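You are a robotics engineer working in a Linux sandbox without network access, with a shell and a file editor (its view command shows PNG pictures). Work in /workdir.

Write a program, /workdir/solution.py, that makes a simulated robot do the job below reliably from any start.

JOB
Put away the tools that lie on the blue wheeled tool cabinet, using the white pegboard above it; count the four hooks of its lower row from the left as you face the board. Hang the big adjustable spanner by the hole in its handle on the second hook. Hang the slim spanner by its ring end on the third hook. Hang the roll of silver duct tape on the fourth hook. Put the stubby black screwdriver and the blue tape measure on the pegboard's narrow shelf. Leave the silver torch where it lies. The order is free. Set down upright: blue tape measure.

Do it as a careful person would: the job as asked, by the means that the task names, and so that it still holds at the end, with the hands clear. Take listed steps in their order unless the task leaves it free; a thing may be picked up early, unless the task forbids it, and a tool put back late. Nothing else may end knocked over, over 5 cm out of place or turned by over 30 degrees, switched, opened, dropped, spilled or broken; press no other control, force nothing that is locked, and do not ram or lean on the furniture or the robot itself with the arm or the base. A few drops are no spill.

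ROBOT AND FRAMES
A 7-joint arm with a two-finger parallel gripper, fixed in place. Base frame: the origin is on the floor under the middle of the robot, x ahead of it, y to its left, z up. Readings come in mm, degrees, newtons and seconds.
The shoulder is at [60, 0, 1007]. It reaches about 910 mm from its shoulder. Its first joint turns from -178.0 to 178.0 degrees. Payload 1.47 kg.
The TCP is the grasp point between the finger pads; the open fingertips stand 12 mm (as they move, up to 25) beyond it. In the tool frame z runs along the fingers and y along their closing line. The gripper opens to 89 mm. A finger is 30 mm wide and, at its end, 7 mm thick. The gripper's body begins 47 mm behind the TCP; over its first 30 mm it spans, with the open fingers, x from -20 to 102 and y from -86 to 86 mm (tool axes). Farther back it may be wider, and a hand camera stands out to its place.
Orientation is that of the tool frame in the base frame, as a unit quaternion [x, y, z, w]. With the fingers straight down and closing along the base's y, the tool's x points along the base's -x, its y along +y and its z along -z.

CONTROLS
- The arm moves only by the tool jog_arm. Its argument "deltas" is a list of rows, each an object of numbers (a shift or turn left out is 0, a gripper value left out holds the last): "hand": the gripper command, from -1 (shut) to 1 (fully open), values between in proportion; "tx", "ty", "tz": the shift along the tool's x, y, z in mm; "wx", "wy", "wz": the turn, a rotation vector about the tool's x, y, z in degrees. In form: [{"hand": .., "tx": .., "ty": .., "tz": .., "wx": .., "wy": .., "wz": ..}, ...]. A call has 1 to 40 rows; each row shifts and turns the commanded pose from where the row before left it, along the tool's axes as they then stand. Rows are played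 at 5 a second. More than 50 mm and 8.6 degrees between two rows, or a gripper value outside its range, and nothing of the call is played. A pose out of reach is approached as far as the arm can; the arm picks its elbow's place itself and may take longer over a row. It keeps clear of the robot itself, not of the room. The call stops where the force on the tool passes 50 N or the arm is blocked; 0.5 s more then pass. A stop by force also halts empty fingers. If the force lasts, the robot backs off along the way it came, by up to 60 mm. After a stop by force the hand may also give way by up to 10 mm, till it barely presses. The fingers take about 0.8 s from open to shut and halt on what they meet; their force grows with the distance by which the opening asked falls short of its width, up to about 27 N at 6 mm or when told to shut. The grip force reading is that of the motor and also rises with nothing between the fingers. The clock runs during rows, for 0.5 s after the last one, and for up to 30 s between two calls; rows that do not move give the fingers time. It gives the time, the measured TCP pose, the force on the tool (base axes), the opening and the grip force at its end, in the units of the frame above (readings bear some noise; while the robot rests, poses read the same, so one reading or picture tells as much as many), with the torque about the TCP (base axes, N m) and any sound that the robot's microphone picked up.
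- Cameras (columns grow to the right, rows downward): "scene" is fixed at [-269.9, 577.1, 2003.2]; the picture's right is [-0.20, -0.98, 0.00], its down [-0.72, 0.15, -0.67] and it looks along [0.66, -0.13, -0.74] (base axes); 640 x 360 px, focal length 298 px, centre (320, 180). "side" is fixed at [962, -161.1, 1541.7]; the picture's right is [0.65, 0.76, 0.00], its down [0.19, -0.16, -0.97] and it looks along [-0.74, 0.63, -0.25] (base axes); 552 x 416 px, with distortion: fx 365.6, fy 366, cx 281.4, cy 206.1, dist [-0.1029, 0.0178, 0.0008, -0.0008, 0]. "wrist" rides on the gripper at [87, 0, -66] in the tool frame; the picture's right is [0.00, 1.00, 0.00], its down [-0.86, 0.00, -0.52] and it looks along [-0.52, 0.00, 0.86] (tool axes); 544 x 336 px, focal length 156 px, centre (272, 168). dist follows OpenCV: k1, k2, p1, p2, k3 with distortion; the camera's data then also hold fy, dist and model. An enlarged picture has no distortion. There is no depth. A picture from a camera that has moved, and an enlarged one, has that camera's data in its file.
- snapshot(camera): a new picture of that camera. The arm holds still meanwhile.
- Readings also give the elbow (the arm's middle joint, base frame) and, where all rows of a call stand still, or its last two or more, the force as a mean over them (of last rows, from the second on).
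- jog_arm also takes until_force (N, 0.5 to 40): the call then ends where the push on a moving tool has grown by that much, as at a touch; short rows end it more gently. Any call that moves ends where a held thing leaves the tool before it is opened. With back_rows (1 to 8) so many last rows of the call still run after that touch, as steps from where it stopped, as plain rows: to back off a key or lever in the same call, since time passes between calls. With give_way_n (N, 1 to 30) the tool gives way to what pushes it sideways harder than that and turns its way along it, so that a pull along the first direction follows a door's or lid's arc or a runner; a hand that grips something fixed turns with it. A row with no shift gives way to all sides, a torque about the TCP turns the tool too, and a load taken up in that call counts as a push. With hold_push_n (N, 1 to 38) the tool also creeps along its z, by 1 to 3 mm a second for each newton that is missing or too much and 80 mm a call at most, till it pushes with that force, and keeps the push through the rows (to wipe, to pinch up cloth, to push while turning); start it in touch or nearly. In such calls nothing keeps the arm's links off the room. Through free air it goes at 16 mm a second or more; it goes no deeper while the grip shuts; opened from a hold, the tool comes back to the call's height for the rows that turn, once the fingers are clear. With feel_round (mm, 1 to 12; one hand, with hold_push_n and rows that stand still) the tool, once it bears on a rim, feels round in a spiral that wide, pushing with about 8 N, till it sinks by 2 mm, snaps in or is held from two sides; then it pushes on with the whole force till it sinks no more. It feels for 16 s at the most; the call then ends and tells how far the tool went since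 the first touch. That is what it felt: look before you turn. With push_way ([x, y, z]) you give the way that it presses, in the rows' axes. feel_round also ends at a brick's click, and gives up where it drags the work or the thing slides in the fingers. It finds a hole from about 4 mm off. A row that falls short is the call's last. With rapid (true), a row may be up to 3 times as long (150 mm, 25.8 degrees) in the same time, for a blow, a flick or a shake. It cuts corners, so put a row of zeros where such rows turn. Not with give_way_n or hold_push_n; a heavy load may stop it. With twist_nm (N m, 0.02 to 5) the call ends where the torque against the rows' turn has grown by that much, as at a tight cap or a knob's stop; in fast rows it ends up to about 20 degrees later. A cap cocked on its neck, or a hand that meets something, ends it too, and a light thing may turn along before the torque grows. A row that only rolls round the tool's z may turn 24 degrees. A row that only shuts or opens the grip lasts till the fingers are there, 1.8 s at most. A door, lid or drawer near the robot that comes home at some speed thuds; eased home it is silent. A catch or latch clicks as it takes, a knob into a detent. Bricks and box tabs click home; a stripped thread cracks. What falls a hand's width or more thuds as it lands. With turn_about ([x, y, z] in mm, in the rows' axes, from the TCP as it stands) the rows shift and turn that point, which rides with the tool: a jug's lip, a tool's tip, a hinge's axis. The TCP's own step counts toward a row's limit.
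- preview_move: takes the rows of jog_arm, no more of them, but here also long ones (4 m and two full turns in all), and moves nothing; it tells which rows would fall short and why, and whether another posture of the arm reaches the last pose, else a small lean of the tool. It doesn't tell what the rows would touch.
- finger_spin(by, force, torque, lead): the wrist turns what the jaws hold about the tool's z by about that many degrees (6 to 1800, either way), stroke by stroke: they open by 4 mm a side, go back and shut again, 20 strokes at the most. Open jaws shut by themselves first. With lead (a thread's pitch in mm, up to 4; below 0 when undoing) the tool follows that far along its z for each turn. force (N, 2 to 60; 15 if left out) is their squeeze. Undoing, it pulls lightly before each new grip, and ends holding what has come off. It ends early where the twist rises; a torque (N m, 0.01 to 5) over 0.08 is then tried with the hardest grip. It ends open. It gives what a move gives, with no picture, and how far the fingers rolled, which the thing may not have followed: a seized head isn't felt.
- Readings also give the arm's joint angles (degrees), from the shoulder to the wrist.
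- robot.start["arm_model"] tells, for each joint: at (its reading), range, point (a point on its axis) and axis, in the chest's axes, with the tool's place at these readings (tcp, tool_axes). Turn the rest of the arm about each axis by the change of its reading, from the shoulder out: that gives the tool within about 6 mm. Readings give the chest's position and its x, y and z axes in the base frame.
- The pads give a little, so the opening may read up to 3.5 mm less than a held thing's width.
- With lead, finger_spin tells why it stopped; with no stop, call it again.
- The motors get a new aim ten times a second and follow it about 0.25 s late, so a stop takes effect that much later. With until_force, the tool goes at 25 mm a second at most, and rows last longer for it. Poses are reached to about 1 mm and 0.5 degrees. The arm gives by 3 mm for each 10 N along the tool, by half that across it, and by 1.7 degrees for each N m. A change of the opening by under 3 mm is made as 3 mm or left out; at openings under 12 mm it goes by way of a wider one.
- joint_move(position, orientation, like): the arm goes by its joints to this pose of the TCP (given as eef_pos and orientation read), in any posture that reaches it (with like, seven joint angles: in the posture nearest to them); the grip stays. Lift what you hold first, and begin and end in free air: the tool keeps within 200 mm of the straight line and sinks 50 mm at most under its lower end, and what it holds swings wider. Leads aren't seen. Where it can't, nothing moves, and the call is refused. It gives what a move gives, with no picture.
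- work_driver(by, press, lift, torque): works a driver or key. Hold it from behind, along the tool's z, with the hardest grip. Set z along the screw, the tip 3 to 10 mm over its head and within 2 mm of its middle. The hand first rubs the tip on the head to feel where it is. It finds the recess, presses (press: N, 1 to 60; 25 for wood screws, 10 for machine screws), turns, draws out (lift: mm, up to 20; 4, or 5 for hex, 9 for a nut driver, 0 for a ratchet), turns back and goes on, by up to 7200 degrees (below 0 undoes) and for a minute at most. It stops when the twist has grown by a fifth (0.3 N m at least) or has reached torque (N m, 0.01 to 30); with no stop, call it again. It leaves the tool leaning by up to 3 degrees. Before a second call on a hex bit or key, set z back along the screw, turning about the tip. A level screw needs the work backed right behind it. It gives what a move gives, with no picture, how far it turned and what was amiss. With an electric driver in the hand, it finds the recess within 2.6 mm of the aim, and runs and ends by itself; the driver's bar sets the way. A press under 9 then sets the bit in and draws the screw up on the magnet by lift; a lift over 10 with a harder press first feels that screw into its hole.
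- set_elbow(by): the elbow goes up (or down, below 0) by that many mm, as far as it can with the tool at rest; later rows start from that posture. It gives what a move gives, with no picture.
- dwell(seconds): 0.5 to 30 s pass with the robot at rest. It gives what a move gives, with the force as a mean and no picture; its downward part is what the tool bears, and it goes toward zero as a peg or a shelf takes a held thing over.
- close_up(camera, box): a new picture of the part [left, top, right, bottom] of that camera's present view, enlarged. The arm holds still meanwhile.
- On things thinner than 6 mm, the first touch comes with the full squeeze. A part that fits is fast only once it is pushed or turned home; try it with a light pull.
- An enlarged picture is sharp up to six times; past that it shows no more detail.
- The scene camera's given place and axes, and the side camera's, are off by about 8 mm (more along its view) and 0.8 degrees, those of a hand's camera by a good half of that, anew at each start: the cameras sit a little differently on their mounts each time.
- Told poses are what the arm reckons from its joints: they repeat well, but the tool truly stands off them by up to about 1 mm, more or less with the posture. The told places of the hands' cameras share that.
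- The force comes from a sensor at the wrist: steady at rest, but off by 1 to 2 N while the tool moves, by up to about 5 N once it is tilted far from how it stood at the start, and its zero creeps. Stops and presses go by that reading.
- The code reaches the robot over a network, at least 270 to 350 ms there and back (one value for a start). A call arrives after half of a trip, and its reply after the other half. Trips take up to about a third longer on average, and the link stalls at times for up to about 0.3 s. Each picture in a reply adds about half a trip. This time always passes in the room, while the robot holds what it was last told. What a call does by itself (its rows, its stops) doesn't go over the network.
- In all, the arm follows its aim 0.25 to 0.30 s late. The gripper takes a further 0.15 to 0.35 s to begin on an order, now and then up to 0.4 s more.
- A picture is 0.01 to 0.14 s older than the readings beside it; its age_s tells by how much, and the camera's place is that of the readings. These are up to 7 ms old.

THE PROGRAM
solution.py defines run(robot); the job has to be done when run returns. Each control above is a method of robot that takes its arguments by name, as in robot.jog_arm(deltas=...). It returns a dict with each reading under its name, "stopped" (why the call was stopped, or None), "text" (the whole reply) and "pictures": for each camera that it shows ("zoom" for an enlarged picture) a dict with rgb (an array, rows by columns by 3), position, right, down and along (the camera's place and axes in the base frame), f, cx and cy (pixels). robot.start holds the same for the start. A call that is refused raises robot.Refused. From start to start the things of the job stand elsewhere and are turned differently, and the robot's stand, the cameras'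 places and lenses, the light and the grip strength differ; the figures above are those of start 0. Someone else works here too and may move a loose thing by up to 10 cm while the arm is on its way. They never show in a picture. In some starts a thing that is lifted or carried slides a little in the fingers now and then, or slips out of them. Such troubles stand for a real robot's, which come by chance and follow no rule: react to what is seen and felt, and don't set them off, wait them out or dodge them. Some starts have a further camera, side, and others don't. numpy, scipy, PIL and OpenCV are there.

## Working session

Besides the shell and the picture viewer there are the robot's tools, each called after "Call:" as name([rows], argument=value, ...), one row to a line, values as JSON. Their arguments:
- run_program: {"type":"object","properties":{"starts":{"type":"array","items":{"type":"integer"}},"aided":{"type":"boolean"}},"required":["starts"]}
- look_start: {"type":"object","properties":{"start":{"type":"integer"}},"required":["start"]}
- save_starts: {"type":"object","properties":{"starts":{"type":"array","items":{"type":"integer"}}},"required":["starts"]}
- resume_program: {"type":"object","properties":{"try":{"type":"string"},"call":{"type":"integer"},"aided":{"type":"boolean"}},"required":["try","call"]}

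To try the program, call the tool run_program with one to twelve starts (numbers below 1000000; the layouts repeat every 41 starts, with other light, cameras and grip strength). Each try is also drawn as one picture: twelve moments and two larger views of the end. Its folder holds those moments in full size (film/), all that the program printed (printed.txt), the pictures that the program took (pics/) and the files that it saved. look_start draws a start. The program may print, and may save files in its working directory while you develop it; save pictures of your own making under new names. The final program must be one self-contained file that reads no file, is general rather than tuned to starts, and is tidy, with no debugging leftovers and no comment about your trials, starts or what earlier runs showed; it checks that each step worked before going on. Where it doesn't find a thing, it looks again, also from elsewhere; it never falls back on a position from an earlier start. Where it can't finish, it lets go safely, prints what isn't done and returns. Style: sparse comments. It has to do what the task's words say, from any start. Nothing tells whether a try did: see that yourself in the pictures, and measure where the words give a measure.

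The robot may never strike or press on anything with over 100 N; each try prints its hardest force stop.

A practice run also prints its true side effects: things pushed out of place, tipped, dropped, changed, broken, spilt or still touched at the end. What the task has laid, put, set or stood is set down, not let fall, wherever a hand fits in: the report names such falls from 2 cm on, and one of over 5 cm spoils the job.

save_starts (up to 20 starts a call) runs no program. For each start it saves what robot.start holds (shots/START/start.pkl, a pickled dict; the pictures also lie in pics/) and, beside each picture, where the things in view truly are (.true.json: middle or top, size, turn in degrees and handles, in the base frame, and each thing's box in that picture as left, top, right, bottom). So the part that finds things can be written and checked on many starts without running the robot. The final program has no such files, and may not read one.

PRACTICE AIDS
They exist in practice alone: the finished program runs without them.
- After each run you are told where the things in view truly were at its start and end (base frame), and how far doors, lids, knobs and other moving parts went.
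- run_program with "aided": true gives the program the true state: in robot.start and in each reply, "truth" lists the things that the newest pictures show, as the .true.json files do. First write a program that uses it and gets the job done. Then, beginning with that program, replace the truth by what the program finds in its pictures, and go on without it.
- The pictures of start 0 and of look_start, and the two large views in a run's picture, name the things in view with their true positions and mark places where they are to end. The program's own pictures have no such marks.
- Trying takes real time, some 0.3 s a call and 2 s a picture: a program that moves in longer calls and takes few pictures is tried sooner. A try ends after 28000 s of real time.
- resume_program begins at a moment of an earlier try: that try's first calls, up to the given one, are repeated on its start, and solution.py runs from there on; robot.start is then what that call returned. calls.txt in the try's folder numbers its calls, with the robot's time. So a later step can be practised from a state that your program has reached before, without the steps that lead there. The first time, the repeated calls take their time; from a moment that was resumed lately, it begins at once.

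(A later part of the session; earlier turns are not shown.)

```bash
cd /workdir/dev && cat src/30_eyes.py src/35_edges.py
```

```text
# ---------------------------------------------------------------- pictures

HAND_CAMERA = frame((87, 0, -66), axes((-0.5176, 0, 0.8556), Y))
BODY_SLOPE = 0.76


class View:
    """A picture and its camera's pose in the room."""

    def __init__(self, picture, room=np.eye(4), mount=np.eye(4)):
        self.rgb = np.asarray(picture["rgb"], np.float32)
        self.f, self.centre = picture["f"], np.array([picture["cx"], picture["cy"]]) - 0.5
        self.told = frame(picture["position"], axes(picture["along"], np.array(picture["right"], float)))
        self.pose = inv(room) @ self.told @ mount
        self.free = np.ones(self.rgb.shape[:2], np.float32)
        self.blurred = {}

    @property
    def eye(self):
        return self.pose[:3, 3]

    def project(self, points):
        p = (points - self.eye) @ self.pose[:3, :3]
        return self.centre + self.f * p[..., :2] / np.maximum(p[..., 2:], 1e-2)

    def rays(self, pixels):
        return np.c_[(pixels - self.centre) / self.f, np.ones(len(pixels))]

    def hide(self, balls):
        for ball in balls:
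            depth = (ball[:3] - self.eye) @ self.pose[:3, 2]
            if depth > ball[3] + 15:
                stretch = np.linalg.norm(ball[:3] - self.eye) / depth
                middle = tuple(int(v) for v in self.project(ball[:3]))
                cv2.circle(self.free, middle, int(self.f * (ball[3] + 2) * stretch / depth), 0, -1)

    def tones(self, blur):
        """Log brightness, blueness and the free area, blurred by about that many pixels."""
        blur = 2 ** (np.round(2 * np.log2(max(blur, 0.6))) / 2)
        if blur not in self.blurred:
            rgb = cv2.GaussianBlur(self.rgb, (0, 0), blur)
            self.blurred[blur] = np.dstack([np.log(rgb.mean(2) + 10), blueness(rgb), self.free])
        return self.blurred[blur]

    def flat(self, plane, half, scale, image=None):
        """The picture laid onto a plane's x and y; also where it is valid."""
        x, y = (np.arange(-h, h + 1e-6, scale) for h in half)
        points = plane[:3, 3] + x[None, :, None] * plane[:3, 0] + y[:, None, None] * plane[:3, 1]
        pixels = self.project(points).astype(np.float32)
        image = self.rgb if image is None else image
        return (cv2.remap(image, pixels, None, cv2.INTER_LINEAR, borderMode=cv2.BORDER_REPLICATE),
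                cv2.remap(self.free, pixels, None, cv2.INTER_LINEAR) > 0.99)


def blueness(rgb):
    return (rgb[..., 2] - rgb[..., 0]) / (rgb[..., 2] + rgb[..., 0] + 25)


def aimed(eye, target, up=Z, roll=0.0, raise_by=15.0):
    """A tool pose whose camera sees the target somewhat above the fingers."""
    way = np.subtract(target, eye, dtype=float)
    return frame(eye, axes(way, np.cross(way, up))) @ turn(2, roll) @ turn(0, -raise_by) @ inv(HAND_CAMERA)


class Eyes:
    def __init__(self, arm):
        self.arm, self.mount = arm, np.eye(4)

    def look(self, points=None):
        """A picture of the hand's camera, enlarged to hold the points."""
        arm, whole = self.arm, self.arm.robot.start["pictures"]["wrist"]
        size = np.array(whole["rgb"].shape[1::-1], float)
        zoom = 1.0
        if points is not None:
            p = moved(inv(arm.pose @ HAND_CAMERA), points)
            pixels = np.clip([whole["cx"], whole["cy"]] + whole["f"] * p[:, :2] / np.maximum(p[:, 2:], 1), 0, size)
            low, high = pixels.min(0), pixels.max(0)
            zoom = min(6.0, (size / (high - low + 4)).min())
        if zoom > 1.1:
            half = size / zoom / 2
            middle = np.clip((low + high) / 2, half, size - half)
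            box = np.round(np.r_[middle - half, middle + half]).astype(int).tolist()
            picture = arm.robot.close_up(camera="wrist", box=box)["pictures"]["zoom"]
        else:
            picture = arm.robot.snapshot(camera="wrist")["pictures"]["wrist"]
        view = View(picture, arm.room, self.mount)
        view.hide(carried(arm.pose, hand_balls(arm.width)))
        view.free[max(int(view.centre[1] + BODY_SLOPE * view.f), 0):] = 0
        return view


def find_cabinet(view, near, reach, scale, yaws):
    """The blue rim around the dark mat, searched about a frame: its pose and a score."""
    half = np.array([reach, reach])
    rgb, seen = view.flat(near @ frame((0, 0, MAT + RIM_HEIGHT)), half, scale)
    blue = (np.clip(blueness(rgb) * 5, 0, 1) * seen).astype(np.float32)
    dark = (rgb.mean(2) < 0.42 * np.percentile(view.rgb.mean(2), 80)) * (1 - blue) * seen
    steps = np.arange(-440, 441, scale)
    spots = np.stack(np.meshgrid(steps, steps), -1)

    def match(yaw):
        out = (np.abs(spots @ spin(2, yaw)[:2, :2]) - CABINET).max(-1)

        def band(middle, width):
            weight = np.exp(-((out - middle) / width) ** 2)
            return (weight / weight.sum()).astype(np.float32)

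        score = (cv2.filter2D(blue, -1, band(-5, 7) - band(-30, 12), borderType=cv2.BORDER_CONSTANT)
                 + cv2.filter2D(dark, -1, band(-35, 18) - band(20, 14), borderType=cv2.BORDER_CONSTANT))
        row, column = np.unravel_index(score.argmax(), score.shape)
        return float(score.max()), yaw, np.array([column, row]) * scale - half

    best = max((match(yaw) for yaw in yaws), key=lambda m: m[0])
    score, yaw, middle = max((match(best[1] + d) for d in np.arange(-2, 2.1, 0.5)), key=lambda m: m[0])
    return near @ frame((*middle, 0), spin(2, yaw)), score


def peg_holes(view):
    """Pixels of the pegboard's holes."""
    plane, half = frame((0, 0, 1500), spin(0, 90)), np.array([430.0, 230.0])
    rgb, seen = view.flat(plane, half, 1.0)
    grey = rgb.mean(2)
    board = cv2.medianBlur(grey.astype(np.uint8), 21).astype(np.float32)
    spot = cv2.GaussianBlur((board - grey) / (board + 5), (0, 0), 2.2)
    if seen.sum() < 1000:
        return np.zeros((0, 2))
    plain = ndimage.minimum_filter(board * seen, 25, mode="constant") > 0.65 * np.percentile(board[seen], 80)
    points = []
    for row, column in np.argwhere((spot == ndimage.maximum_filter(spot, 15)) & (spot > 0.08) & plain):
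        weight = np.clip(spot[row - 8:row + 9, column - 8:column + 9] - 0.4 * spot[row, column], 0, None)
        points.append((*(np.array(ndimage.center_of_mass(weight))[::-1] + (column - 8, row - 8) - half), 0))
    points = moved(plane, np.reshape(points, (-1, 3)))
    return view.project(points[unit(points - view.eye)[:, 1] > 0.6])


def fit_board(views, room):
    """From the lattice of holes: the room frame, the hand camera's true mount and the misfit."""
    rays = [view.rays(peg_holes(view)) for view in views]
    if min(len(r) for r in rays) < 25:
        return room, np.eye(4), np.inf

    def board(x):
        return room @ twist([0, x[6], 0, 0, 0, x[7]])

    def hits(x, i):
        T = inv(board(x)) @ views[i].told @ twist(x[:6])
        d = rays[i] @ T[:3, :3].T
        return (T[:3, 3] - d * T[1, 3] / d[:, 1:2])[:, ::2] - x[8:]

    def wave(x, i):
        return np.exp(2j * np.pi * hits(x, i) / PEG_PITCH).mean(0)

    def misfit(x, cells):
        e = np.concatenate([hits(x, i) - c for i, c in enumerate(cells)]).ravel()
        return np.r_[e / (1 + e * e) ** 0.25, x[:3] / 4, x[3:6] / 0.4]

    tries = [np.r_[np.zeros(6), g, 0, 0] for g in grid(np.arange(-60, 61, 3), np.arange(-4, 4.1, 0.5))]
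    x = max(tries, key=lambda x: sum(np.abs(wave(x, i)).sum() for i in range(len(views))))
    x[8:] = np.angle(wave(x, 0)) / (2 * np.pi) * PEG_PITCH
    for n in list(range(1, len(views) + 1)) + [len(views)]:
        cells = [np.round(hits(x, i) / PEG_PITCH - np.angle(wave(x, i)) / (2 * np.pi)) * PEG_PITCH for i in range(n)]
        fit = least_squares(misfit, x, args=(cells,))
        x = fit.x
    return board(x), twist(x[:6]), np.median(np.abs(fit.fun))


# ---------------------------------------------------------------- fitting shapes to pictures

# An edge sample is a row: two points (the one farther out makes the outline), the edge's tangent and outward
# normal, a radius, the way it must face to be seen, and its kind. Four samples in a row make one stretch.
DARK, ANY, BRIGHT, BLUE = -1, 0, 1, 2


def along(points, count):
    points = np.asarray(points, float)
    run = np.r_[0, np.cumsum(np.linalg.norm(np.diff(points, axis=0), axis=1))]
    marks = (np.arange(4 * count) + 0.5) / (4 * count) * run[-1]
    spot = [np.stack([np.interp(marks + d, run, p) for p in points.T], 1) for d in (-0.7, 0, 0.7)]
    return spot[1], unit(spot[2] - spot[0])


def samples(a, b, tangent, normal, radius, facing, kind):
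    columns = a, b, tangent, normal, np.reshape(radius, (-1, 1)), facing, [kind]
    return np.hstack([np.broadcast_to(c, (len(a), np.shape(c)[-1])) for c in columns]).astype(np.float32)


def wall(points, heights, count, kind, one_sided=False):
    """The side of an outline that has the material on its left."""
    spots, tangent = along(np.c_[points, np.zeros(len(points))], count)
    return samples(spots + heights[0] * Z, spots + heights[1] * Z, tangent, np.cross(tangent, Z), 0, Z * one_sided, kind)


def arc(radius, first, last, middle=(0, 0)):
    a = np.radians(np.linspace(first, last, 40))
    return np.stack([np.cos(a), np.sin(a)], 1) * radius + middle


def lathe(profile, count, kind):
    """Both sides of a body of revolution about x."""
    spots, _ = along(profile, count)
    axis = np.outer(spots[:, 0], X)
    return np.vstack([samples(axis, axis, X, s * Y, spots[:, 1], 0 * Z, kind) for s in (1, -1)])


def rod(a, b, radius, count):
    way = np.subtract(b, a, dtype=float)
    T = frame(a, axes(np.cross(way, X), way))
    return placed(T, lathe([(0, radius), (np.linalg.norm(way), radius)], count, DARK))


def placed(T, edges):
    edges = edges.copy()
    for i in (0, 3, 6, 9, 13):
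        edges[:, i:i + 3] = edges[:, i:i + 3] @ T[:3, :3].T + (i < 6) * T[:3, 3]
    return edges


def outline(edges, poses, view, size):
    """Pixels just inside and outside of each edge at each pose, and how well the edge faces the camera."""
    camera = (inv(poses) @ view.pose).astype(np.float32)
    eye, R = camera[:, None, :3, 3], camera[:, :3, :3]
    a, b = edges[:, :3] - eye, edges[:, 3:6] - eye
    ray = unit(a)
    out = np.cross(edges[:, 6:9], ray)
    seen = np.clip(np.linalg.norm(out, axis=-1) * 4 - 1, 0, 1)
    if edges[:, 13:16].any():
        seen *= np.where(edges[:, 13:16].any(1), np.clip(-5 * (ray * edges[:, 13:16]).sum(-1) - 0.3, 0, 1), 1)
    out = unit(out) * np.where((out * edges[:, 9:12]).sum(-1, keepdims=True) < 0, -1, 1).astype(np.float32)
    spot = (np.where((b * out).sum(-1, keepdims=True) > 0, b, a) + edges[:, 12:13] * out) @ R
    step = size * out @ R
    inside, outside = ((view.centre + view.f * p[..., :2] / np.maximum(p[..., 2:], 1)).astype(np.float32)
                       for p in (spot - step, spot + step))
    return inside, outside, seen * (spot[..., 2] > 10)


def agreement(edges, poses, views, size, signed):
    """For each pose, how well the edges show in the views (0 to 1), and what share of them is in sight."""
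    total, weight, sight = 0, 1e-3, 0
    kind = edges[::4, 16] * (signed | (edges[::4, 16] == BLUE))
    full = np.stack([np.select([kind == BRIGHT, kind == DARK], [0.5, 0.3], 0.16), np.full(len(kind), 0.15)], 1).repeat(4, 0)
    for view in views:
        scale = view.f / np.linalg.norm(at(poses[0], edges[0, :3]) - view.eye)
        pixels = max(size * scale, 0.9)
        inside, outside, seen = outline(edges, poses, view, pixels / scale)
        image = view.tones(pixels / 2)
        inside, outside = (cv2.remap(image, p, None, cv2.INTER_LINEAR) for p in (inside, outside))
        seen = seen * (inside[..., 2] > 0.99) * (outside[..., 2] > 0.99)
        step = np.tanh((inside - outside)[..., :2] / full)
        step = (np.where(kind.repeat(4) == BLUE, step[..., 1], step[..., 0]) * seen).reshape(len(poses), -1, 4).sum(2)
        total = total + np.where(kind == ANY, np.abs(step), step * np.sign(kind)).sum(1)
        weight, sight = weight + seen.sum(1), np.maximum(sight, seen)
    return total / (weight + 0.1 * len(edges)), sight.mean(1)


def settle(edges, start, views, spread, signed, pivot=np.eye(4), sizes=(3.0, 0.6), crowd=600, trust=0.0):
    """Search about a pose, by the given spread in the pivot's axes, for the best fit: that pose and its score."""
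    spread, keep = np.array(spread, float), 24
    tries = rng.normal(size=(crowd, 6))
    tries[0] = 0
    for n, size in enumerate(np.geomspace(*sizes, 14)):
        poses = pivot @ twist(tries * spread) @ inv(pivot) @ start
        score = agreement(edges, poses, views, size, signed)[0] - trust * (tries ** 2).sum(1)
        order = np.argsort(-score)[:keep]
        best = tries[order]
        a, b, c = (rng.random((3, 130)) ** 1.5 * keep).astype(int)
        tries = np.vstack([best, best[a] + 0.6 * (best[b] - best[c]) + rng.normal(size=(130, 6)) * 0.25 * 0.75 ** n])
    pose = poses[order[0]]
    score, sight = agreement(edges, pose[None], views, max(1.2, sizes[1]), signed)
    return Sighting(pose, float(score[0]), float(sight[0]))


Sighting = namedtuple("Sighting", "pose score sight")
```

```bash
cd /workdir/dev && cat src/40_things.py src/50_find.py
```

```text
# ---------------------------------------------------------------- the things

Grip = namedtuple("Grip", "pose width opening cost final")


def hand_at(point, closing, approach):
    return frame(point, axes(approach, np.cross(closing, approach)))


def low_grip(x, floor, reach, width, lean, side):
    """A grip across a lying thing at x, with the fingertips' lowest corner on the floor given."""
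    a = np.radians(lean)
    hand = hand_at((0, 0, 0), side * Y, (-np.sin(a), 0, -np.cos(a)))
    ahead = np.clip(reach / np.tan(2 * a), -15, 15) if lean else 0
    corner = 15 * np.sign(hand[2, 0]) if lean else 0
    return frame((x + ahead, 0, floor)) @ hand @ frame((corner, 0, -finger_tip(width)))


def both_sides(points, heights, count):
    return np.vstack([wall(side, heights, count, BRIGHT) for side in (points, np.array(points)[::-1] * (1, -1))])


def hook_bend(hook):
    return hook + (0, -HOOK_REACH, 0)


class Thing:
    """A tool's shape in its own frame, and where it was last seen."""
    touches_mat = False

    def __init__(self):
        self.pose, self.placed = None, False

    def looks(self):
        """The ways it may lie on the mat: its edges and its pose before any shift or yaw."""
        return [(self.edges, frame((0, 0, MAT + self.height)))]

    def blocks(self):
        found = []
        yaw = heading(self.pose[:, 0] if abs(self.pose[2, 0]) < 0.7 else self.pose[:, 1])
        for low, high, corner in self.boxes:
            points = moved(turn(2, -yaw) @ self.pose, grid(*zip(low, high)))
            part = block(points.min(0), points.max(0))
            part[:3], part[6], part[7] = spin(2, yaw) @ part[:3], yaw, corner * (self.pose[2, 2] > 0.9)
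            found.append(part)
        return found


class Spanner(Thing):
    """Its frame lies in the hole, with x along the handle."""
    touches_mat = True

    def looks(self):
        edges, rest = type(self).edges, frame((0, 0, MAT + self.height))
        return [(edges, rest), (placed(np.diag([1, -1, 1, 1]), edges), rest)]

    def grips(self):
        return [Grip(low_grip(self.balance + shift, 0.5 - self.height, 5, self.width, lean, side), self.width, opening,
                     abs(lean - 20) * 1.5 + abs(shift) * 3 + (42 - opening) * 2, side > 0)
                for lean in range(-30, 51, 10) for shift in (0, -12, 10, -24) for side in (1, -1)
                for opening in (self.width + 22, self.width + 10)]

    def goals(self, hooks):
        """Over the hook's tip, round its bend and down the shank."""
        bend = hook_bend(hooks[self.hook])
        found = []
        for tilt in (58, 50, 42):
            stations = [(bend + TIP_WAY * (TIP_LENGTH + 22), tilt), (bend + TIP_WAY * 7, tilt), (bend + (0, 0, 1), 34),
                        (bend + (0, 8, 0), self.end[1] + 3), (bend + (0, self.end[0], -1), self.end[1])]
            found.append(([frame(p, spin(0, -a) @ axes(-Y, -Z)) for p, a in stations], (58 - tilt) * 4))
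        return found


class BigSpanner(Spanner):
    name, hook = "adjustable spanner", 1
    height, width, balance, end = 4.5, 22.0, 101.0, (9, 13)
    boxes = [((-12, -13, -4.5), (135, 13, 5), 0), ((128, -29, -4.5), (196, 27, 11), 15)]
    balls = np.array([(x, 0, 0, 12) for x in range(0, 130, 18)]
                     + [(x, y, 3, 12) for x in (145, 165, 184) for y in (-17, 0, 15)], float)
    edges = np.vstack([
        wall(arc(5.5, 360, 0), (3.5, 3.5), 4, BRIGHT), wall(arc(11.2, 90, 270), (2.5, 0), 4, BRIGHT),
        both_sides([(0, -11), (30, -10.4), (60, -10), (90, -10), (108, -10.8), (124, -12.8)], (2.5, 0), 8),
        wall([(139.5, -17.3), (153.5, -22.3), (161.5, -27.3), (171.5, -28.3), (190.5, -13.3)], (9, 2), 3, BRIGHT),
        wall([(190.5, -13.3), (165.5, -3.3), (168.5, 6.7), (195.5, -1.3)], (9, 9), 2, BRIGHT),
        wall([(195.5, 2), (188.5, 16.7), (183.5, 20.7), (160.5, 26.7), (141.5, 23.7), (133.5, 20.7)], (9, 2), 4, BRIGHT)])


class SlimSpanner(Spanner):
    name, hook = "slim spanner", 2
    height, width, balance, end = 4.0, 13.0, 82.0, (20, 3)
    boxes = [((-11, -11, -4), (140, 11, 5), 0), ((133, -15, -4), (165, 15, 5), 10)]
    balls = np.array([(x, 0, 0, 11) for x in range(0, 140, 17)] + [(150, 0, 0, 15)], float)
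    edges = np.vstack([
        wall(arc(7, 360, 0), (4, 4), 4, BRIGHT), wall(arc(10.5, 50, 310), (4, 2), 5, BRIGHT),
        both_sides([(12, -7.2), (20, -6.5), (45, -6.3), (90, -6.9), (118, -7.7), (134, -9.5)], (1, 0), 8),
        wall([(140, -11), (149, -14.5), (157, -13), (163, -6)], (2, 0), 2, BRIGHT),
        wall([(162, -3.5), (149, -6), (145, 0), (147, 6), (159, 10)], (2, 2), 2, BRIGHT),
        wall([(158, 13), (150, 15.5), (142, 14.5), (136, 10.5)], (2, 0), 2, BRIGHT)])


class DuctTape(Thing):
    name, hook, height = "duct tape", 3, 24.0
    boxes = [((-58, -58, -24), (58, 58, 24), 58)]
    balls = np.array([(*(spin(2, a) @ (47, 0, z)), 14) for a in range(0, 360, 24) for z in (-12, 12)])
    edges = np.vstack([wall(arc(57.5, 0, 360), (24, -24), 10, BRIGHT), wall(arc(57.5, 0, 360), (24, 24), 8, BRIGHT),
                       wall(arc(38.5, 360, 0), (24, 24), 10, BRIGHT)])

    def grips(self):
        found = []
        for around, lean, side in grid(range(0, 360, 15), range(-30, 31, 10), (1, -1)):
            approach = spin(0, lean) @ -Z
            hand = hand_at(np.array([45, 0, 12]) - approach * (8 + abs(lean) / 6), side * X, approach)
            found.append(Grip(turn(2, around) @ hand, 24, 48, abs(lean) * 4, True))
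        return found

    def goals(self, hooks):
        x, _, z = hooks[self.hook]
        found = []
        for roll in range(0, 360, 15):
            R = spin(0, 90) @ spin(2, roll)
            found.append(([frame((x, y, z + up), R) for y, up in ((-150, 5), (-72, 5), (-56, -16), (-56, -34))], 0))
        return found


class ShelfThing(Thing):
    def goals(self, hooks):
        """Places on the shelf, clear of where the spanners hang."""
        found = []
        for yaw in range(0, 360, 10):
            balls = carried(turn(2, yaw), self.balls)
            low, high = (balls[:, :2] - balls[:, 3:]).min(0), (balls[:, :2] + balls[:, 3:]).max(0)
            for x, y in grid((0, -35, 35, -205, 205), (0, -5, 5, -10, 10)):
                play = (SHELF_DEPTH - high[1] + low[1]) / 2 - abs(y)
                aside = min(abs(x - hooks[n][0]) for n in (1, 2)) - (high[0] - low[0]) / 2
                if play > 3 and aside > 35:
                    T = frame((*((x, SHELF_Y + y) - (low + high) / 2), SHELF_Z + self.height), spin(2, yaw))
                    cost = max(14 - play, 0) * self.fussy + abs(y) + max(60 - aside, 0) * 2 + (abs(x) > 100) * 30
                    found.append(([frame((0, -70, 55)) @ T, frame((0, 0, 32)) @ T, T], cost))
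        return found


class Screwdriver(ShelfThing):
    name, height, fussy = "screwdriver", 16.5, 5
    boxes = [((-22, -18, -16.5), (36, 18, 17), 5), ((30, -4, -4), (73, 4, 4), 0)]
    balls = np.array([(-7, 0, 0, 16.5), (6, 0, 0, 16.5), (22, 0, 0, 14), (45, 0, 0, 4), (58, 0, 0, 4), (69, 0, 0, 3)], float)
    edges = np.vstack([lathe([(-18, 16), (-10, 17.5), (8, 17.5), (21, 13.5), (29, 14.5)], 4, ANY),
                       lathe([(35, 2.8), (55, 2.8)], 3, BRIGHT), lathe([(58, 2.8), (66, 2.3)], 1, ANY),
                       wall([(-20, 10), (-22, 0), (-20, -10)], (8, -8), 2, ANY), wall([(32, -10), (32, 10)], (9, 0), 1, ANY)])

    def grips(self):
        return [Grip(low_grip(2, 6.5 - self.height, 10, 35, lean, side), 35, opening, abs(lean) * 0.3 + (62 - opening) * 3, True)
                for lean in range(-70, 71, 10) for side in (1, -1) for opening in (62, 48)]


class TapeMeasure(ShelfThing):
    name, height, fussy = "tape measure", 33.5, 10
    boxes = [((-36, -16, -33.5), (36, 16, 33.5), 3)]
    balls = np.array([(x, y, z, 9) for x, z in ((-27, -24), (0, -24), (27, -24), (-26, 2), (26, 2), (-15, 20), (15, 20))
                      for y in (-7, 7)], float)
    edges = np.vstack(
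        [placed(turn(0, 90), wall([(36, -32), (35, -12), *arc(34.5, 0, 180, (-0.8, -0.8)), (-34.5, -32), (36, -32)],
                                  (-14.7, 14.7), 14, ANY))]
        + [placed(frame((-1.5, 0, 0)) @ turn(0, a), wall(arc(27.5, 0, 360), (15, 18), 9, BLUE, True)) for a in (90, -90)]
        + [placed(frame((-1.5, 0, 0)) @ turn(1, 40.5), wall(arc(1, 0, 360) * (10, 8), (35, 37.5), 4, BLUE, True))])

    def looks(self):
        return super().looks() + [(self.edges, frame((0, 0, MAT + 18), spin(0, a))) for a in (90, -90)]

    def grips(self):
        found = []
        for lean, side in grid(range(-90, 91, 10), (1, -1)):
            approach = spin(1, lean) @ -Z
            found += [Grip(hand_at(-8 * approach, side * Y, approach), 30, opening, abs(lean) * 0.3 + (60 - opening) * 3, True)
                      for opening in (60, 46)]
            approach = spin(0, lean) @ -Z
            found.append(Grip(hand_at(-5 * Z - 3 * approach, side * X, approach), 69, OPEN, 50 + abs(lean) * 0.3, True))
        return found


class Torch(Thing):
    name, height = "torch", 22.0
    boxes = [((-84, -17, -22), (35, 17, 17), 0), ((30, -23, -22), (84, 23, 23), 0)]
    edges = np.vstack([lathe([(-80, 15), (22, 15), (46, 22), (80, 22)], 8, BRIGHT),
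                       wall([(-83, 10), (-83, -10)], (9, 0), 1, BRIGHT), wall([(83, -14), (83, 14)], (15, 0), 1, BRIGHT)])


# ---------------------------------------------------------------- finding things

SCALE = 2.0


def mat_map(views, cabinet, height, channel):
    """What all the views agree on at a height over the cabinet: how bright or how blue it is there."""
    half, layers = CABINET + 16, []
    for view in views:
        tones, seen = view.flat(cabinet @ frame((0, 0, height)), half, SCALE, view.tones(1))
        if seen.sum() > 500:
            value = tones[..., 0] - np.percentile(tones[..., 0][seen], 30) if channel == BRIGHT else tones[..., 1] * 3.5
            layers.append(np.where(seen, np.clip((value - 0.3) / 0.45, 0, 1), np.nan))
    return np.nan_to_num(np.fmin.reduce(layers + [np.full(seen.shape, np.nan)]), nan=0.3).astype(np.float32)


def peaks(score, count):
    tops = np.argwhere(score == ndimage.maximum_filter(score, 13))
    return tops[np.argsort(-score[tuple(tops.T)])[:count]]


def bright_seeds(edges, rest, views, cabinet):
    """Likely poses of a thing with bright parts, by sliding its outline over the mat."""
    edges = placed(rest, edges[edges[:, 16] == BRIGHT])
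    bright = cv2.GaussianBlur(mat_map(views, cabinet, edges[:, 2].mean(), BRIGHT), (0, 0), 0.7)
    middle = edges[:, :3].mean(0) * (1, 1, 0)
    spots = np.vstack([edges[:, :3] - middle + (edges[:, 12:13] + d) * edges[:, 9:12] for d in (-2.5, 3.5)])
    size, yaws, scores = int(np.linalg.norm(spots[:, :2], axis=1).max() / SCALE) + 2, np.arange(0, 360, 4), []
    for yaw in yaws:
        cells = np.round(spots @ spin(2, yaw)[:2].T / SCALE).astype(int) + size
        kernel = np.zeros((2 * size + 1,) * 2, np.float32)
        np.add.at(kernel, (cells[:, 1], cells[:, 0]), np.repeat([1, -1], len(edges)))
        scores.append(cv2.filter2D(bright, -1, kernel, borderType=cv2.BORDER_REPLICATE))
    scores = np.array(scores)
    found = []
    for row, column in peaks(scores.max(0), 3):
        for flip in (0, 180):
            spot = np.array([column, row]) * SCALE - CABINET - 16
            found.append(cabinet @ frame((*spot, 0), spin(2, yaws[scores[:, row, column].argmax()] + flip)) @ frame(-middle) @ rest)
    return found


def blue_seeds(edges, rest, views, cabinet):
    """Likely poses of a thing with blue parts, from the blue that is not the cabinet's rim."""
    found = []
    for view in views:
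        blue = np.minimum(view.tones(1)[..., 1], 0.3) * view.free
        rays = view.rays(np.argwhere(blue > 0.13)[:, ::-1]) @ view.pose[:3, :3].T
        low, high = (moved(inv(cabinet), view.eye + rays * (z - view.eye[2]) / np.minimum(rays[:, 2:], -1e-3))[:, :2]
                     for z in (MAT + RIM_HEIGHT / 2, MAT + 38))
        keep = (np.abs((np.abs(low) - CABINET).max(1) + 5) > 16) & (np.abs(high) < CABINET + 10).all(1)
        found.append((high[keep], np.full(keep.sum(), 1 / view.f ** 2)))
    spots, weights = (np.concatenate(part) for part in zip(*found))
    counts = np.histogram2d(*spots.T, [np.arange(-h - 12, h + 13, 4) for h in CABINET], weights=weights)[0]
    seeds = []
    for cell in peaks(ndimage.gaussian_filter(counts, 4), 2):
        tries = grid(range(-28, 29, 4), range(-28, 29, 4), range(0, 360, 12))
        poses = cabinet @ frame(np.c_[tries[:, :2] + cell * 4 - CABINET - 10, tries[:, :1] * 0], spin(2, tries[:, 2])) @ rest
        near = [v for v in views if agreement(edges, poses[len(poses) // 2][None], [v], 3, True)[1] > 0.2][:3]
        if near:
            seeds += list(poses[np.argsort(-agreement(edges[::2][:len(edges) // 8 * 4], poses, near, 3.5, True)[0])[:3]])
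    return seeds


def on_mat(edges, pose, views, spread=4.0):
    """The best fit near a pose, sliding and turning on the mat."""
    pivot = frame(at(pose, edges[:, :3].mean(0)))
    views = [v for v in views if agreement(edges, pose[None], [v], 3, True)[1] > 0.1]
    if not views:
        return Sighting(pose, 0, 0)
    return settle(edges, pose, views, (spread, spread, 0, 0, 0, spread), True, pivot, crowd=int(40 * spread))


def search(thing, views, cabinet):
    """The best sighting of a thing anywhere on the mat, and the edges it shows."""
    found = [(Sighting(None, 0, 0), thing.edges)]
    for edges, rest in thing.looks():
        seeds = (blue_seeds if BLUE in edges[:, 16] else bright_seeds)(edges, rest, views, cabinet)
        if seeds:
            rough = agreement(edges, np.array(seeds), views, 3, True)[0]
            found += [(on_mat(edges, seeds[n], views), edges) for n in np.argsort(-rough)[:3] if rough[n] > 0.6 * rough.max()]
        if max(f[0].score for f in found) > 0.6 and not isinstance(thing, Spanner):
            break
    return max(found, key=lambda f: f[0].score)


def without(views, things):
    """The views with some things blanked out."""
    views = [copy.copy(view) for view in views]
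    for view in views:
        view.free, view.blurred = view.free.copy(), {}
        for thing in things:
            _, pixels, seen = outline(thing.edges, thing.pose[None], view, 3)
            if (seen > 0).mean() > 0.4:
                cv2.fillConvexPoly(view.free, cv2.convexHull(np.clip(pixels[seen > 0], -3000, 3000).astype(np.int32)), 0)
    return views


def hook_edges(prongs, reach):
    """A hook's frame lies on the board, level with its bend."""
    parts = []
    for x in prongs:
        bend = np.array([x, -reach, 0])
        parts += [rod((x, -10, (10 - reach) * 0.07), bend, 2.3, 5), rod(bend + 2 * TIP_WAY, bend + TIP_LENGTH * TIP_WAY, 2.3, 3)]
    return np.vstack(parts)


SINGLE_HOOK = hook_edges([0], HOOK_REACH)
HOOK_ROW = np.vstack([hook_edges(HOOK_XS[1:3], HOOK_REACH), hook_edges(HOOK_XS[3] + np.array([-11.5, 11.5]), HOOK_REACH + 11)])
RIM = np.vstack([wall(grid((-1, 1), (-1, 1))[order] * (CABINET - inset), (MAT + RIM_HEIGHT, MAT), 40, BLUE)
                 for order, inset in (([0, 2, 3, 1, 0], 0), ([0, 1, 3, 2, 0], RIM_WIDTH))])


def find_hook_row(views):
    """The middle of the lower row, from its three free hooks."""
    tries = grid(np.arange(-45, 46, 1.5), [0], np.arange(1385, 1460, 1.5))
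    start = frame(tries[np.concatenate([agreement(HOOK_ROW, frame(part), views, 2, True)[0]
                                        for part in np.array_split(tries, 4)]).argmax()])
    return settle(HOOK_ROW, start, views, (1.5, 0, 1.5, 0, 0, 0), True, start, (2, 1), 60)
```

```bash
cd /workdir/dev && cat src/60_plan.py collect.py exp1.py exph.py dbg.py
```

```text
# ---------------------------------------------------------------- planning

POSTURE_FLOOR = 0
LET_GO = 11
Plan = namedtuple("Plan", "cost grip postures goal")


def board_blocks(hooks):
    z = hooks[1][2]
    blocks = [block((-2000, 12, 0), (2000, 500, 3000)), block((-455, 0, 1118), (455, 100, 1800)),
              block((-268, -94, SHELF_Z - 9), (268, 0, SHELF_Z)), block((-268, -96, SHELF_Z - 9), (268, -91, SHELF_Z + 15)),
              block((-455, -125, z + 90), (455, 0, 1800)), block((165, -75, z - 65), (228, 0, 1800)),
              block((-428, -98, z - 110), (-308, 0, z + 25))]
    for (x, _, z), half, reach in zip(hooks[1:], (3, 3, 14), (84, 84, 96)):
        blocks += [block((x - half, -reach + 8, z - 8), (x + half, 0, z + 3)),
                   block((x - half, -reach, z), (x + half, 12 - reach, z + 20))]
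    return blocks


def cabinet_blocks(cabinet):
    """The mat comes first."""
    x, y = CABINET
    blocks = [block((-x, -y, 0), (x, y, MAT)), block((-x, -y - 45, 0), (x + 70, y, MAT - 25))]
    for s in (-1, 1):
        blocks += [block((s * (x - 5) - 5, -y, 0), (s * (x - 5) + 5, y, MAT + RIM_HEIGHT)),
                   block((-x, s * (y - 5) - 5, 0), (x, s * (y - 5) + 5, MAT + RIM_HEIGHT))]
    for part in blocks:
        part[:3], part[6] = at(cabinet, part[:3]), heading(cabinet[:, 0])
    return blocks


def stand_off(hand):
    """A pose before a grip, with the fingers above anything on the mat."""
    back = hand @ frame((0, 0, -65))
    lowest = moved(back, [(-15, 0, 25), (15, 0, 25)])[:, 2].min()
    return frame((0, 0, max(MAT + 85 - lowest, 10))) @ back


def tightness(gap):
    return np.where(gap > 1.5, 400 / (np.maximum(gap, 0) + 1) + np.clip(14 - gap, 0, None) * 3, np.inf)


def sweep(poses, balls, blocks):
    """The least gap along each of several paths."""
    poses = np.asarray(poses)
    spots = carried(poses, balls)
    spots = np.concatenate([spots, (spots[..., 1:, :, :] + spots[..., :-1, :, :]) / 2], -3)
    return gaps(spots, blocks).min((-1, -2))


class Planner:
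    """Chooses a grip that suits both the place where a thing lies and the one it goes to."""

    def __init__(self, arm, cabinet, hooks, things):
        self.arm, self.cabinet, self.hooks, self.things = arm, cabinet, hooks, things

    def loose(self, but=None):
        return [b for t in self.things if t is not but and t.pose is not None for b in t.blocks()]

    def blocks(self, but=None):
        return cabinet_blocks(self.cabinet) + board_blocks(self.hooks) + self.loose(but)

    def in_reach(self, poses):
        wrist = at(self.arm.room @ np.asarray(poses), (0, 0, -WRIST[2]))
        return (np.linalg.norm(wrist - SHOULDER, axis=-1) < 715).all(-1)

    def picks(self, thing, pose):
        """The grips that fit where the thing lies, with their costs."""
        blocks, found = self.blocks(thing), []
        for grip in thing.grips():
            hand = pose @ grip.pose
            if abs(hand[2, 1]) > 0.1 or hand[2, 2] > -0.3:
                continue
            path, balls = [stand_off(hand), hand], hand_balls(grip.opening)
            low = carried(hand, balls)
            if (low[:, 2] - low[:, 3]).min() > MAT - 1 and self.in_reach(path):
                found.append((grip.cost + tightness(sweep(path, balls, blocks[1:])), grip))
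        return sorted((f for f in found if np.isfinite(f[0])), key=lambda f: f[0])

    def best_goal(self, thing, hold, width, goals, bound=np.inf):
        """The best of the goals for a thing held so: its cost, its path and the postures to begin it in."""
        blocks, best = self.blocks(thing), (bound, None, None)
        paths = np.array([path for path, _ in goals])
        costs = np.array([cost for _, cost in goals], float)
        near = np.flatnonzero(self.in_reach(paths @ hold))
        hands = paths[near] @ hold
        leaving = hands[:, -1:] @ frame(np.outer((0, -30, -60), Z))
        gap = np.min([sweep(hands, hand_balls(width), blocks[1:]), sweep(leaving, hand_balls(width + LET_GO), blocks[1:]),
                      sweep(paths[near], thing.balls, self.loose(thing)) - 8], 0)
        for cost, n in sorted(zip(costs[near] + tightness(gap), near)):
            if cost + POSTURE_FLOOR >= best[0]:
                break
            first, _, strain = self.arm.postures(list(paths[n] @ hold), blocks)
            if len(first) and cost + strain.min() < best[0]:
                best = (cost + strain.min(), list(paths[n]), (first, strain))
        return best

    def plan(self, thing, goals, final=True):
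        blocks, best = self.blocks(thing), Plan(np.inf, None, None, None)
        for cost, grip in self.picks(thing, thing.pose):
            if cost + 2 * POSTURE_FLOOR >= best.cost:
                break
            if final and not grip.final:
                continue
            hand = thing.pose @ grip.pose
            first, _, strain = self.arm.postures([stand_off(hand), hand], blocks)
            if len(first):
                cost += strain.min()
                rest, path, _ = self.best_goal(thing, grip.pose, grip.width, goals, best.cost - cost)
                if path:
                    best = Plan(cost + rest, grip, (first, strain), path)
        return best


import pickle,time
def furniture(cabinet, hooks):
    z = hooks[1][2]
    blocks = [block((-2000, 12, 0), (2000, 500, 3000)), block((-455, 0, 1118), (455, 100, 1800)),
              block((-268, -94, 1219), (268, 0, 1228)), block((-268, -96, 1219), (268, -91, 1243)),
              block((-455, -125, z + 90), (455, 0, 1800)), block((165, -75, z - 65), (228, 0, 1800)),
              block((-428, -98, z - 95), (-308, 0, z + 25))]
    blocks += [block((h[0] - w, -d, h[2] - 5), (h[0] + w, 0, h[2] + 22)) for h, w, d in zip(hooks[1:], (4, 4, 16), (86, 86, 97))]
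    x, y = CABINET
    parts = [block((-x, -y, 0), (x, y, MAT)), block((-x, -y - 45, 0), (x + 70, y, MAT - 25))]
    for s in (-1, 1):
        parts += [block((s * (x - 5) - 5, -y, 0), (s * (x - 5) + 5, y, MAT + RIM_HEIGHT)), block((-x, s * (y - 5) - 5, 0), (x, s * (y - 5) + 5, MAT + RIM_HEIGHT))]
    for p in parts:
        p[:3], p[6] = at(cabinet, p[:3]), heading(cabinet[:, 0])
    return blocks + parts

def run(robot):
    arm=Arm(robot);eyes=Eyes(arm);out={'truth':robot.start.get('truth')};t0=time.time()
    cab,sc=find_cabinet(View(robot.start['pictures']['scene']),np.eye(4),1300,5.0,range(0,180,4))
    if cab[:3,1]@cab[:3,3]<0: cab=cab@turn(2,180)
    arm.room=cab@frame((0,218,0));cab=frame((0,-218,0))
    hooks=np.array([[x,0,1423] for x in (-368,-114,114,368)])
    arm.blocks=furniture(cab,hooks)+[block((-400,-500,0),(400,0,1060)),block((-900,-180,0),(900,0,2000))]
    arm.reach([aimed((x,y,1400),(0,-220,MAT),roll=r) for r in (0,180) for y in (-470,-400) for x in (0,100,-100)])
    v=eyes.look();out['cab']=v
    c2,sc2=find_cabinet(v,cab,440,2.5,(-3,0,3));print('cab',sc,sc2,untwist(inv(cab)@c2).round(1))
    arm.room=arm.room@c2@frame((0,218,0))
    arm.blocks=furniture(cab,hooks)+[block((-400,-500,0),(400,0,1040)),block((-900,-130,0),(900,0,2000))]
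    me=at(inv(arm.room),SHOULDER)[0]*0.4
    views=[]
    for across,rise,roll in ((0,0,0),(-90,0,-55),(110,0,0),(0,40,55),(-110,-30,0)):
        arm.reach([aimed((me+across,-y,z+rise),(me-across*0.4,0,1420-rise),roll=roll*k,raise_by=25) for k in (1,0.7) for y,z in ((270,1440),(300,1410),(340,1380))])
        views.append(eyes.look())
    room,eyes.mount,mis=fit_board(views,arm.room);print('board',untwist(inv(arm.room)@room).round(1),untwist(eyes.mount).round(2),mis)
    cab=inv(room)@arm.room@cab;arm.room=room;out['cal']=views
    arm.blocks=furniture(cab,hooks)+[block((-400,-500,0),(400,0,1040))]
    out['hooks']=[]
    for ex,xs in ((0,(-368,-114,114)),(230,(-114,114,368))):
        arm.reach([aimed((ex+dx,-y,z),(ex,0,1430),raise_by=25) for y,z in ((260,1440),(300,1410),(340,1380)) for dx in (0,-40)])
        for x in xs: out['hooks'].append(eyes.look(grid((x-60,x+60),(-100,0),(1390,1470))))
    out['survey']=[]
    for s in (-1,1):
        arm.reach([aimed((s*x,-y,z),(s*160,-200,MAT),up=Y,roll=r) for r in (0,-s*40,s*40) for x,y,z in ((150,360,1370),(120,400,1350),(80,320,1370),(150,300,1370))])
        for xs,ys in (((-30,333),(-444,-200)),((-30,333),(-240,8)),((-333,30),(-444,8))):
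            out['survey'].append(eyes.look(grid(np.array(xs)*s,ys,(MAT,MAT+40))))
    out['close']=[]
    th={t['name']:t for t in robot.start['truth']}
    for nm,r in (('adjustable spanner',120),('spanner',105),('stubby screwdriver',70),('tape measure',60),('duct tape',80)):
        p=at(inv(arm.room),th[nm]['centre'])
        arm.reach([aimed(p+(dx,-dy,dz),p,up=Y,raise_by=10) for dy,dz in ((60,240),(140,210),(200,190)) for dx in (0,-0.3*p[0])])
        out['close'].append(eyes.look(p+grid((-r,r),(-r,r),(-10,30))))
    out['truth']=arm.reading['truth']
    out['room']=arm.room;out['mount']=eyes.mount;out['cabinet']=cab
    for k in ('cal','hooks','survey','close'): out[k]=[dict(vars(v),rgb=v.rgb.astype(np.uint8),free=v.free.astype(np.uint8)) for v in out[k]]
    out['cab']=dict(vars(out['cab']))
    pickle.dump(out,open('data.pkl','wb'));print(time.time()-t0)
import pickle
TRUE={'adjustable spanner':('adjustable spanner',(-91.5,1.3)),'slim spanner':('spanner',(-77,-1)),'duct tape':('duct tape',(0,0)),'screwdriver':('stubby screwdriver',(-26,0)),'tape measure':('tape measure',(0,0)),'torch':('torch',(0,0))}
def true_pose(thing,th,room):
    nm,off=TRUE[thing.name]
    t=[v for k,v in th.items() if k==nm or (nm=='torch' and nm in k)]
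    if not t: return None
    t=t[0]
    return inv(room)@frame((*t['centre'][:2],MAT+thing.height),spin(2,t['yaw']))@frame((*off,0))
def true_room(th):
    sh=th['pegboard shelf'];R=spin(2,sh['yaw']);o=np.array(sh['top'])*[1,1,0]
    if R[:,1]@o<0:R=spin(2,sh['yaw']+180)
    return frame(o+R[:,1]*48.7,R)
def run(robot):
    np.set_printoptions(precision=1,suppress=True)
    arm=Arm(robot);eyes=Eyes(arm);shots=[]
    th={t['name']:t for t in robot.start['truth'] if 'size' in t and not (t['name']=='spanner' and t['centre'][2]<950)}
    arm.room=true_room(th)
    things=[TapeMeasure(),Screwdriver(),DuctTape(),BigSpanner(),SlimSpanner(),Torch()]
    for t in things: t.pose=true_pose(t,th,arm.room)
    hooks=np.array([[x,0,1424.7] for x in (-368,-114.3,114.3,368)])
    P=Planner(arm,frame((0,-218,0)),hooks,things)
    def shot(t,tag,T,pts=None):
        pts=moved(T,t.balls[:,:3]) if pts is None else pts
        v=eyes.look(np.concatenate([pts+d for d in grid((-22,22),(-22,22),(-22,22))]))
        shots.append(dict(vars(v),rgb=v.rgb.astype(np.uint8),free=v.free.astype(np.uint8),name=t.name,tag=tag,T=T,tool=arm.pose,width=arm.width))
        pickle.dump(shots,open('shots.pkl','wb'))
    todo=things[:5];n=0
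    while todo and n<9:
        t=todo.pop(0);n+=1
        plan=P.plan(t,t.goals(hooks))
        if plan.grip is None: print(t.name,'no plan');continue
        try:
            arm.blocks=P.blocks();arm.set_width(plan.grip.opening);arm.travel(*plan.postures)
            shot(t,'off',t.pose)
            G=t.pose@plan.grip.pose;off=stand_off(G)
            if t.touches_mat:
                print(arm.jog([frame((0,0,6))@G],until_force=8))
                print(arm.jog([frame((0,0,-6))@G],step=1.0,until_force=3),(arm.pose-G)[:3,3],arm.force)
                arm.rest();print((arm.pose-G)[:3,3],arm.force)
                arm.shift((0,0,1.2))
            else: print(arm.jog([G],until_force=8))
            shot(t,'at',t.pose)
            arm.set_width(0);hold=inv(t.pose)@arm.pose
            print(t.name,'width',arm.width,arm.rest(),arm.reading['finger_force'])
            arm.held_width=arm.width;arm.load=carried(inv(hold),t.balls);t.pose=None
            arm.jog([frame((0,0,15))@arm.pose,frame((0,0,10))@off]);print('lifted',arm.width,arm.rest(),arm.reading['wrist_torque'])
            pts=np.array([[0,0,0],[45,0,0]]) if t.touches_mat else t.balls[:,:3]
            T=arm.pose@inv(hold);shot(t,'lift',T,moved(T,pts))
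            arm.blocks=P.blocks()
            _,path,post=P.best_goal(t,hold,plan.grip.width,t.goals(hooks))
            arm.travel(*post);f0=arm.rest();print('before',arm.width,f0)
            T=arm.pose@inv(hold);shot(t,'pre',T,moved(T,pts))
            if t.touches_mat:
                for k,S in enumerate(path[1:]):
                    print(k,arm.jog([S@hold],step=2.5,angle=2,until_force=4),arm.rest()-f0,(arm.pose-S@hold)[:3,3])
                    T=arm.pose@inv(hold);shot(t,f's{k}',T,moved(T,pts))
            else:
                print(arm.jog([S@hold for S in path[1:-1]]+[frame((0,0,8))@path[-1]@hold],until_force=5),arm.rest()-f0)
                T=arm.pose@inv(hold);shot(t,'over',T,moved(T,pts))
            print('down',arm.jog([frame((0,0,-12))@path[-1]@hold],step=1.0,until_force=3),(arm.pose-path[-1]@hold)[:3,3],arm.rest()-f0)
            t.pose=arm.pose@inv(hold);w=arm.width;arm.held_width=arm.load=None
            arm.set_width(w+LET_GO+2);shot(t,'open',t.pose)
            print(arm.jog([arm.pose@frame((0,0,-70))],until_force=6));shot(t,'back',t.pose)
        except Trouble as e:
            print(t.name,'TROUBLE',e);shot(t,'trouble',arm.pose@inv(plan.grip.pose))
            if not isinstance(e,Lost): break
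            arm.set_width(OPEN);arm.reach([aimed((0,-400,1350),(0,-220,MAT),up=Y)]);eyes.look();arm.rest()
            th={t['name']:t for t in arm.reading['truth'] if 'size' in t and not (t['name']=='spanner' and t['centre'][2]<950)}
            print(th.get(TRUE[t.name][0]));t.pose=true_pose(t,th,arm.room)
            if t.pose is not None: todo.insert(0,t)
import pickle
TRUE={'adjustable spanner':('adjustable spanner',(-91.5,1.3)),'slim spanner':('spanner',(-77,-1)),'duct tape':('duct tape',(0,0)),'screwdriver':('stubby screwdriver',(-26,0)),'tape measure':('tape measure',(0,0)),'torch':('torch',(0,0))}
def true_pose(thing,th,room):
    nm,off=TRUE[thing.name]
    t=[v for k,v in th.items() if k==nm or (nm=='torch' and nm in k)]
    if not t: return None
    t=t[0]
    return inv(room)@frame((*t['centre'][:2],MAT+thing.height),spin(2,t['yaw']))@frame((*off,0))
def true_room(th):
    sh=th['pegboard shelf'];R=spin(2,sh['yaw']);o=np.array(sh['top'])*[1,1,0]
    if R[:,1]@o<0:R=spin(2,sh['yaw']+180)
    return frame(o+R[:,1]*48.7,R)
class Spy:
    def __init__(s,robot,log): s._r=robot;s.start=robot.start;s.Refused=robot.Refused;s._log=log;s._last=robot.start;s._n=0
    def __getattr__(s,name):
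        f=getattr(s._r,name)
        def call(**k):
            s._n+=1
            short={a:(np.round(b,1).tolist() if a in('position','like') else b) for a,b in k.items() if a not in('deltas','orientation')}
            if 'deltas' in k: short['rows']=len(k['deltas']);short['sum']={a:round(sum(r.get(a,0) for r in k['deltas']),1) for a in k['deltas'][0]}
            try: r=f(**k)
            except s.Refused as e:
                s._n-=1;print(name,short,'REFUSED',e,'from',s._last['joint angles'],file=s._log,flush=True);raise
            if 'eef_pos' in r:
                s._last=r;extra=[l for l in r['text'].split('\n') if not l.startswith(('time','eef','orient','contact','wrist_t','width','finger_f','joint a','elbow','chest','mean','joints allow','truth'))]
                print(s._n,name,short,'->',r['time'],r['eef_pos'],r['joint angles'],'F',r.get('mean force',r['contact_force']),r['wrist_torque'],'w',r['width'],r['finger_force'],r['stopped'],extra,file=s._log,flush=True)
            else: print(s._n,name,short,file=s._log,flush=True)
            return r
        return call
_run=run
def run(robot):
    return _run(Spy(robot,open('spy.txt','w')))
```

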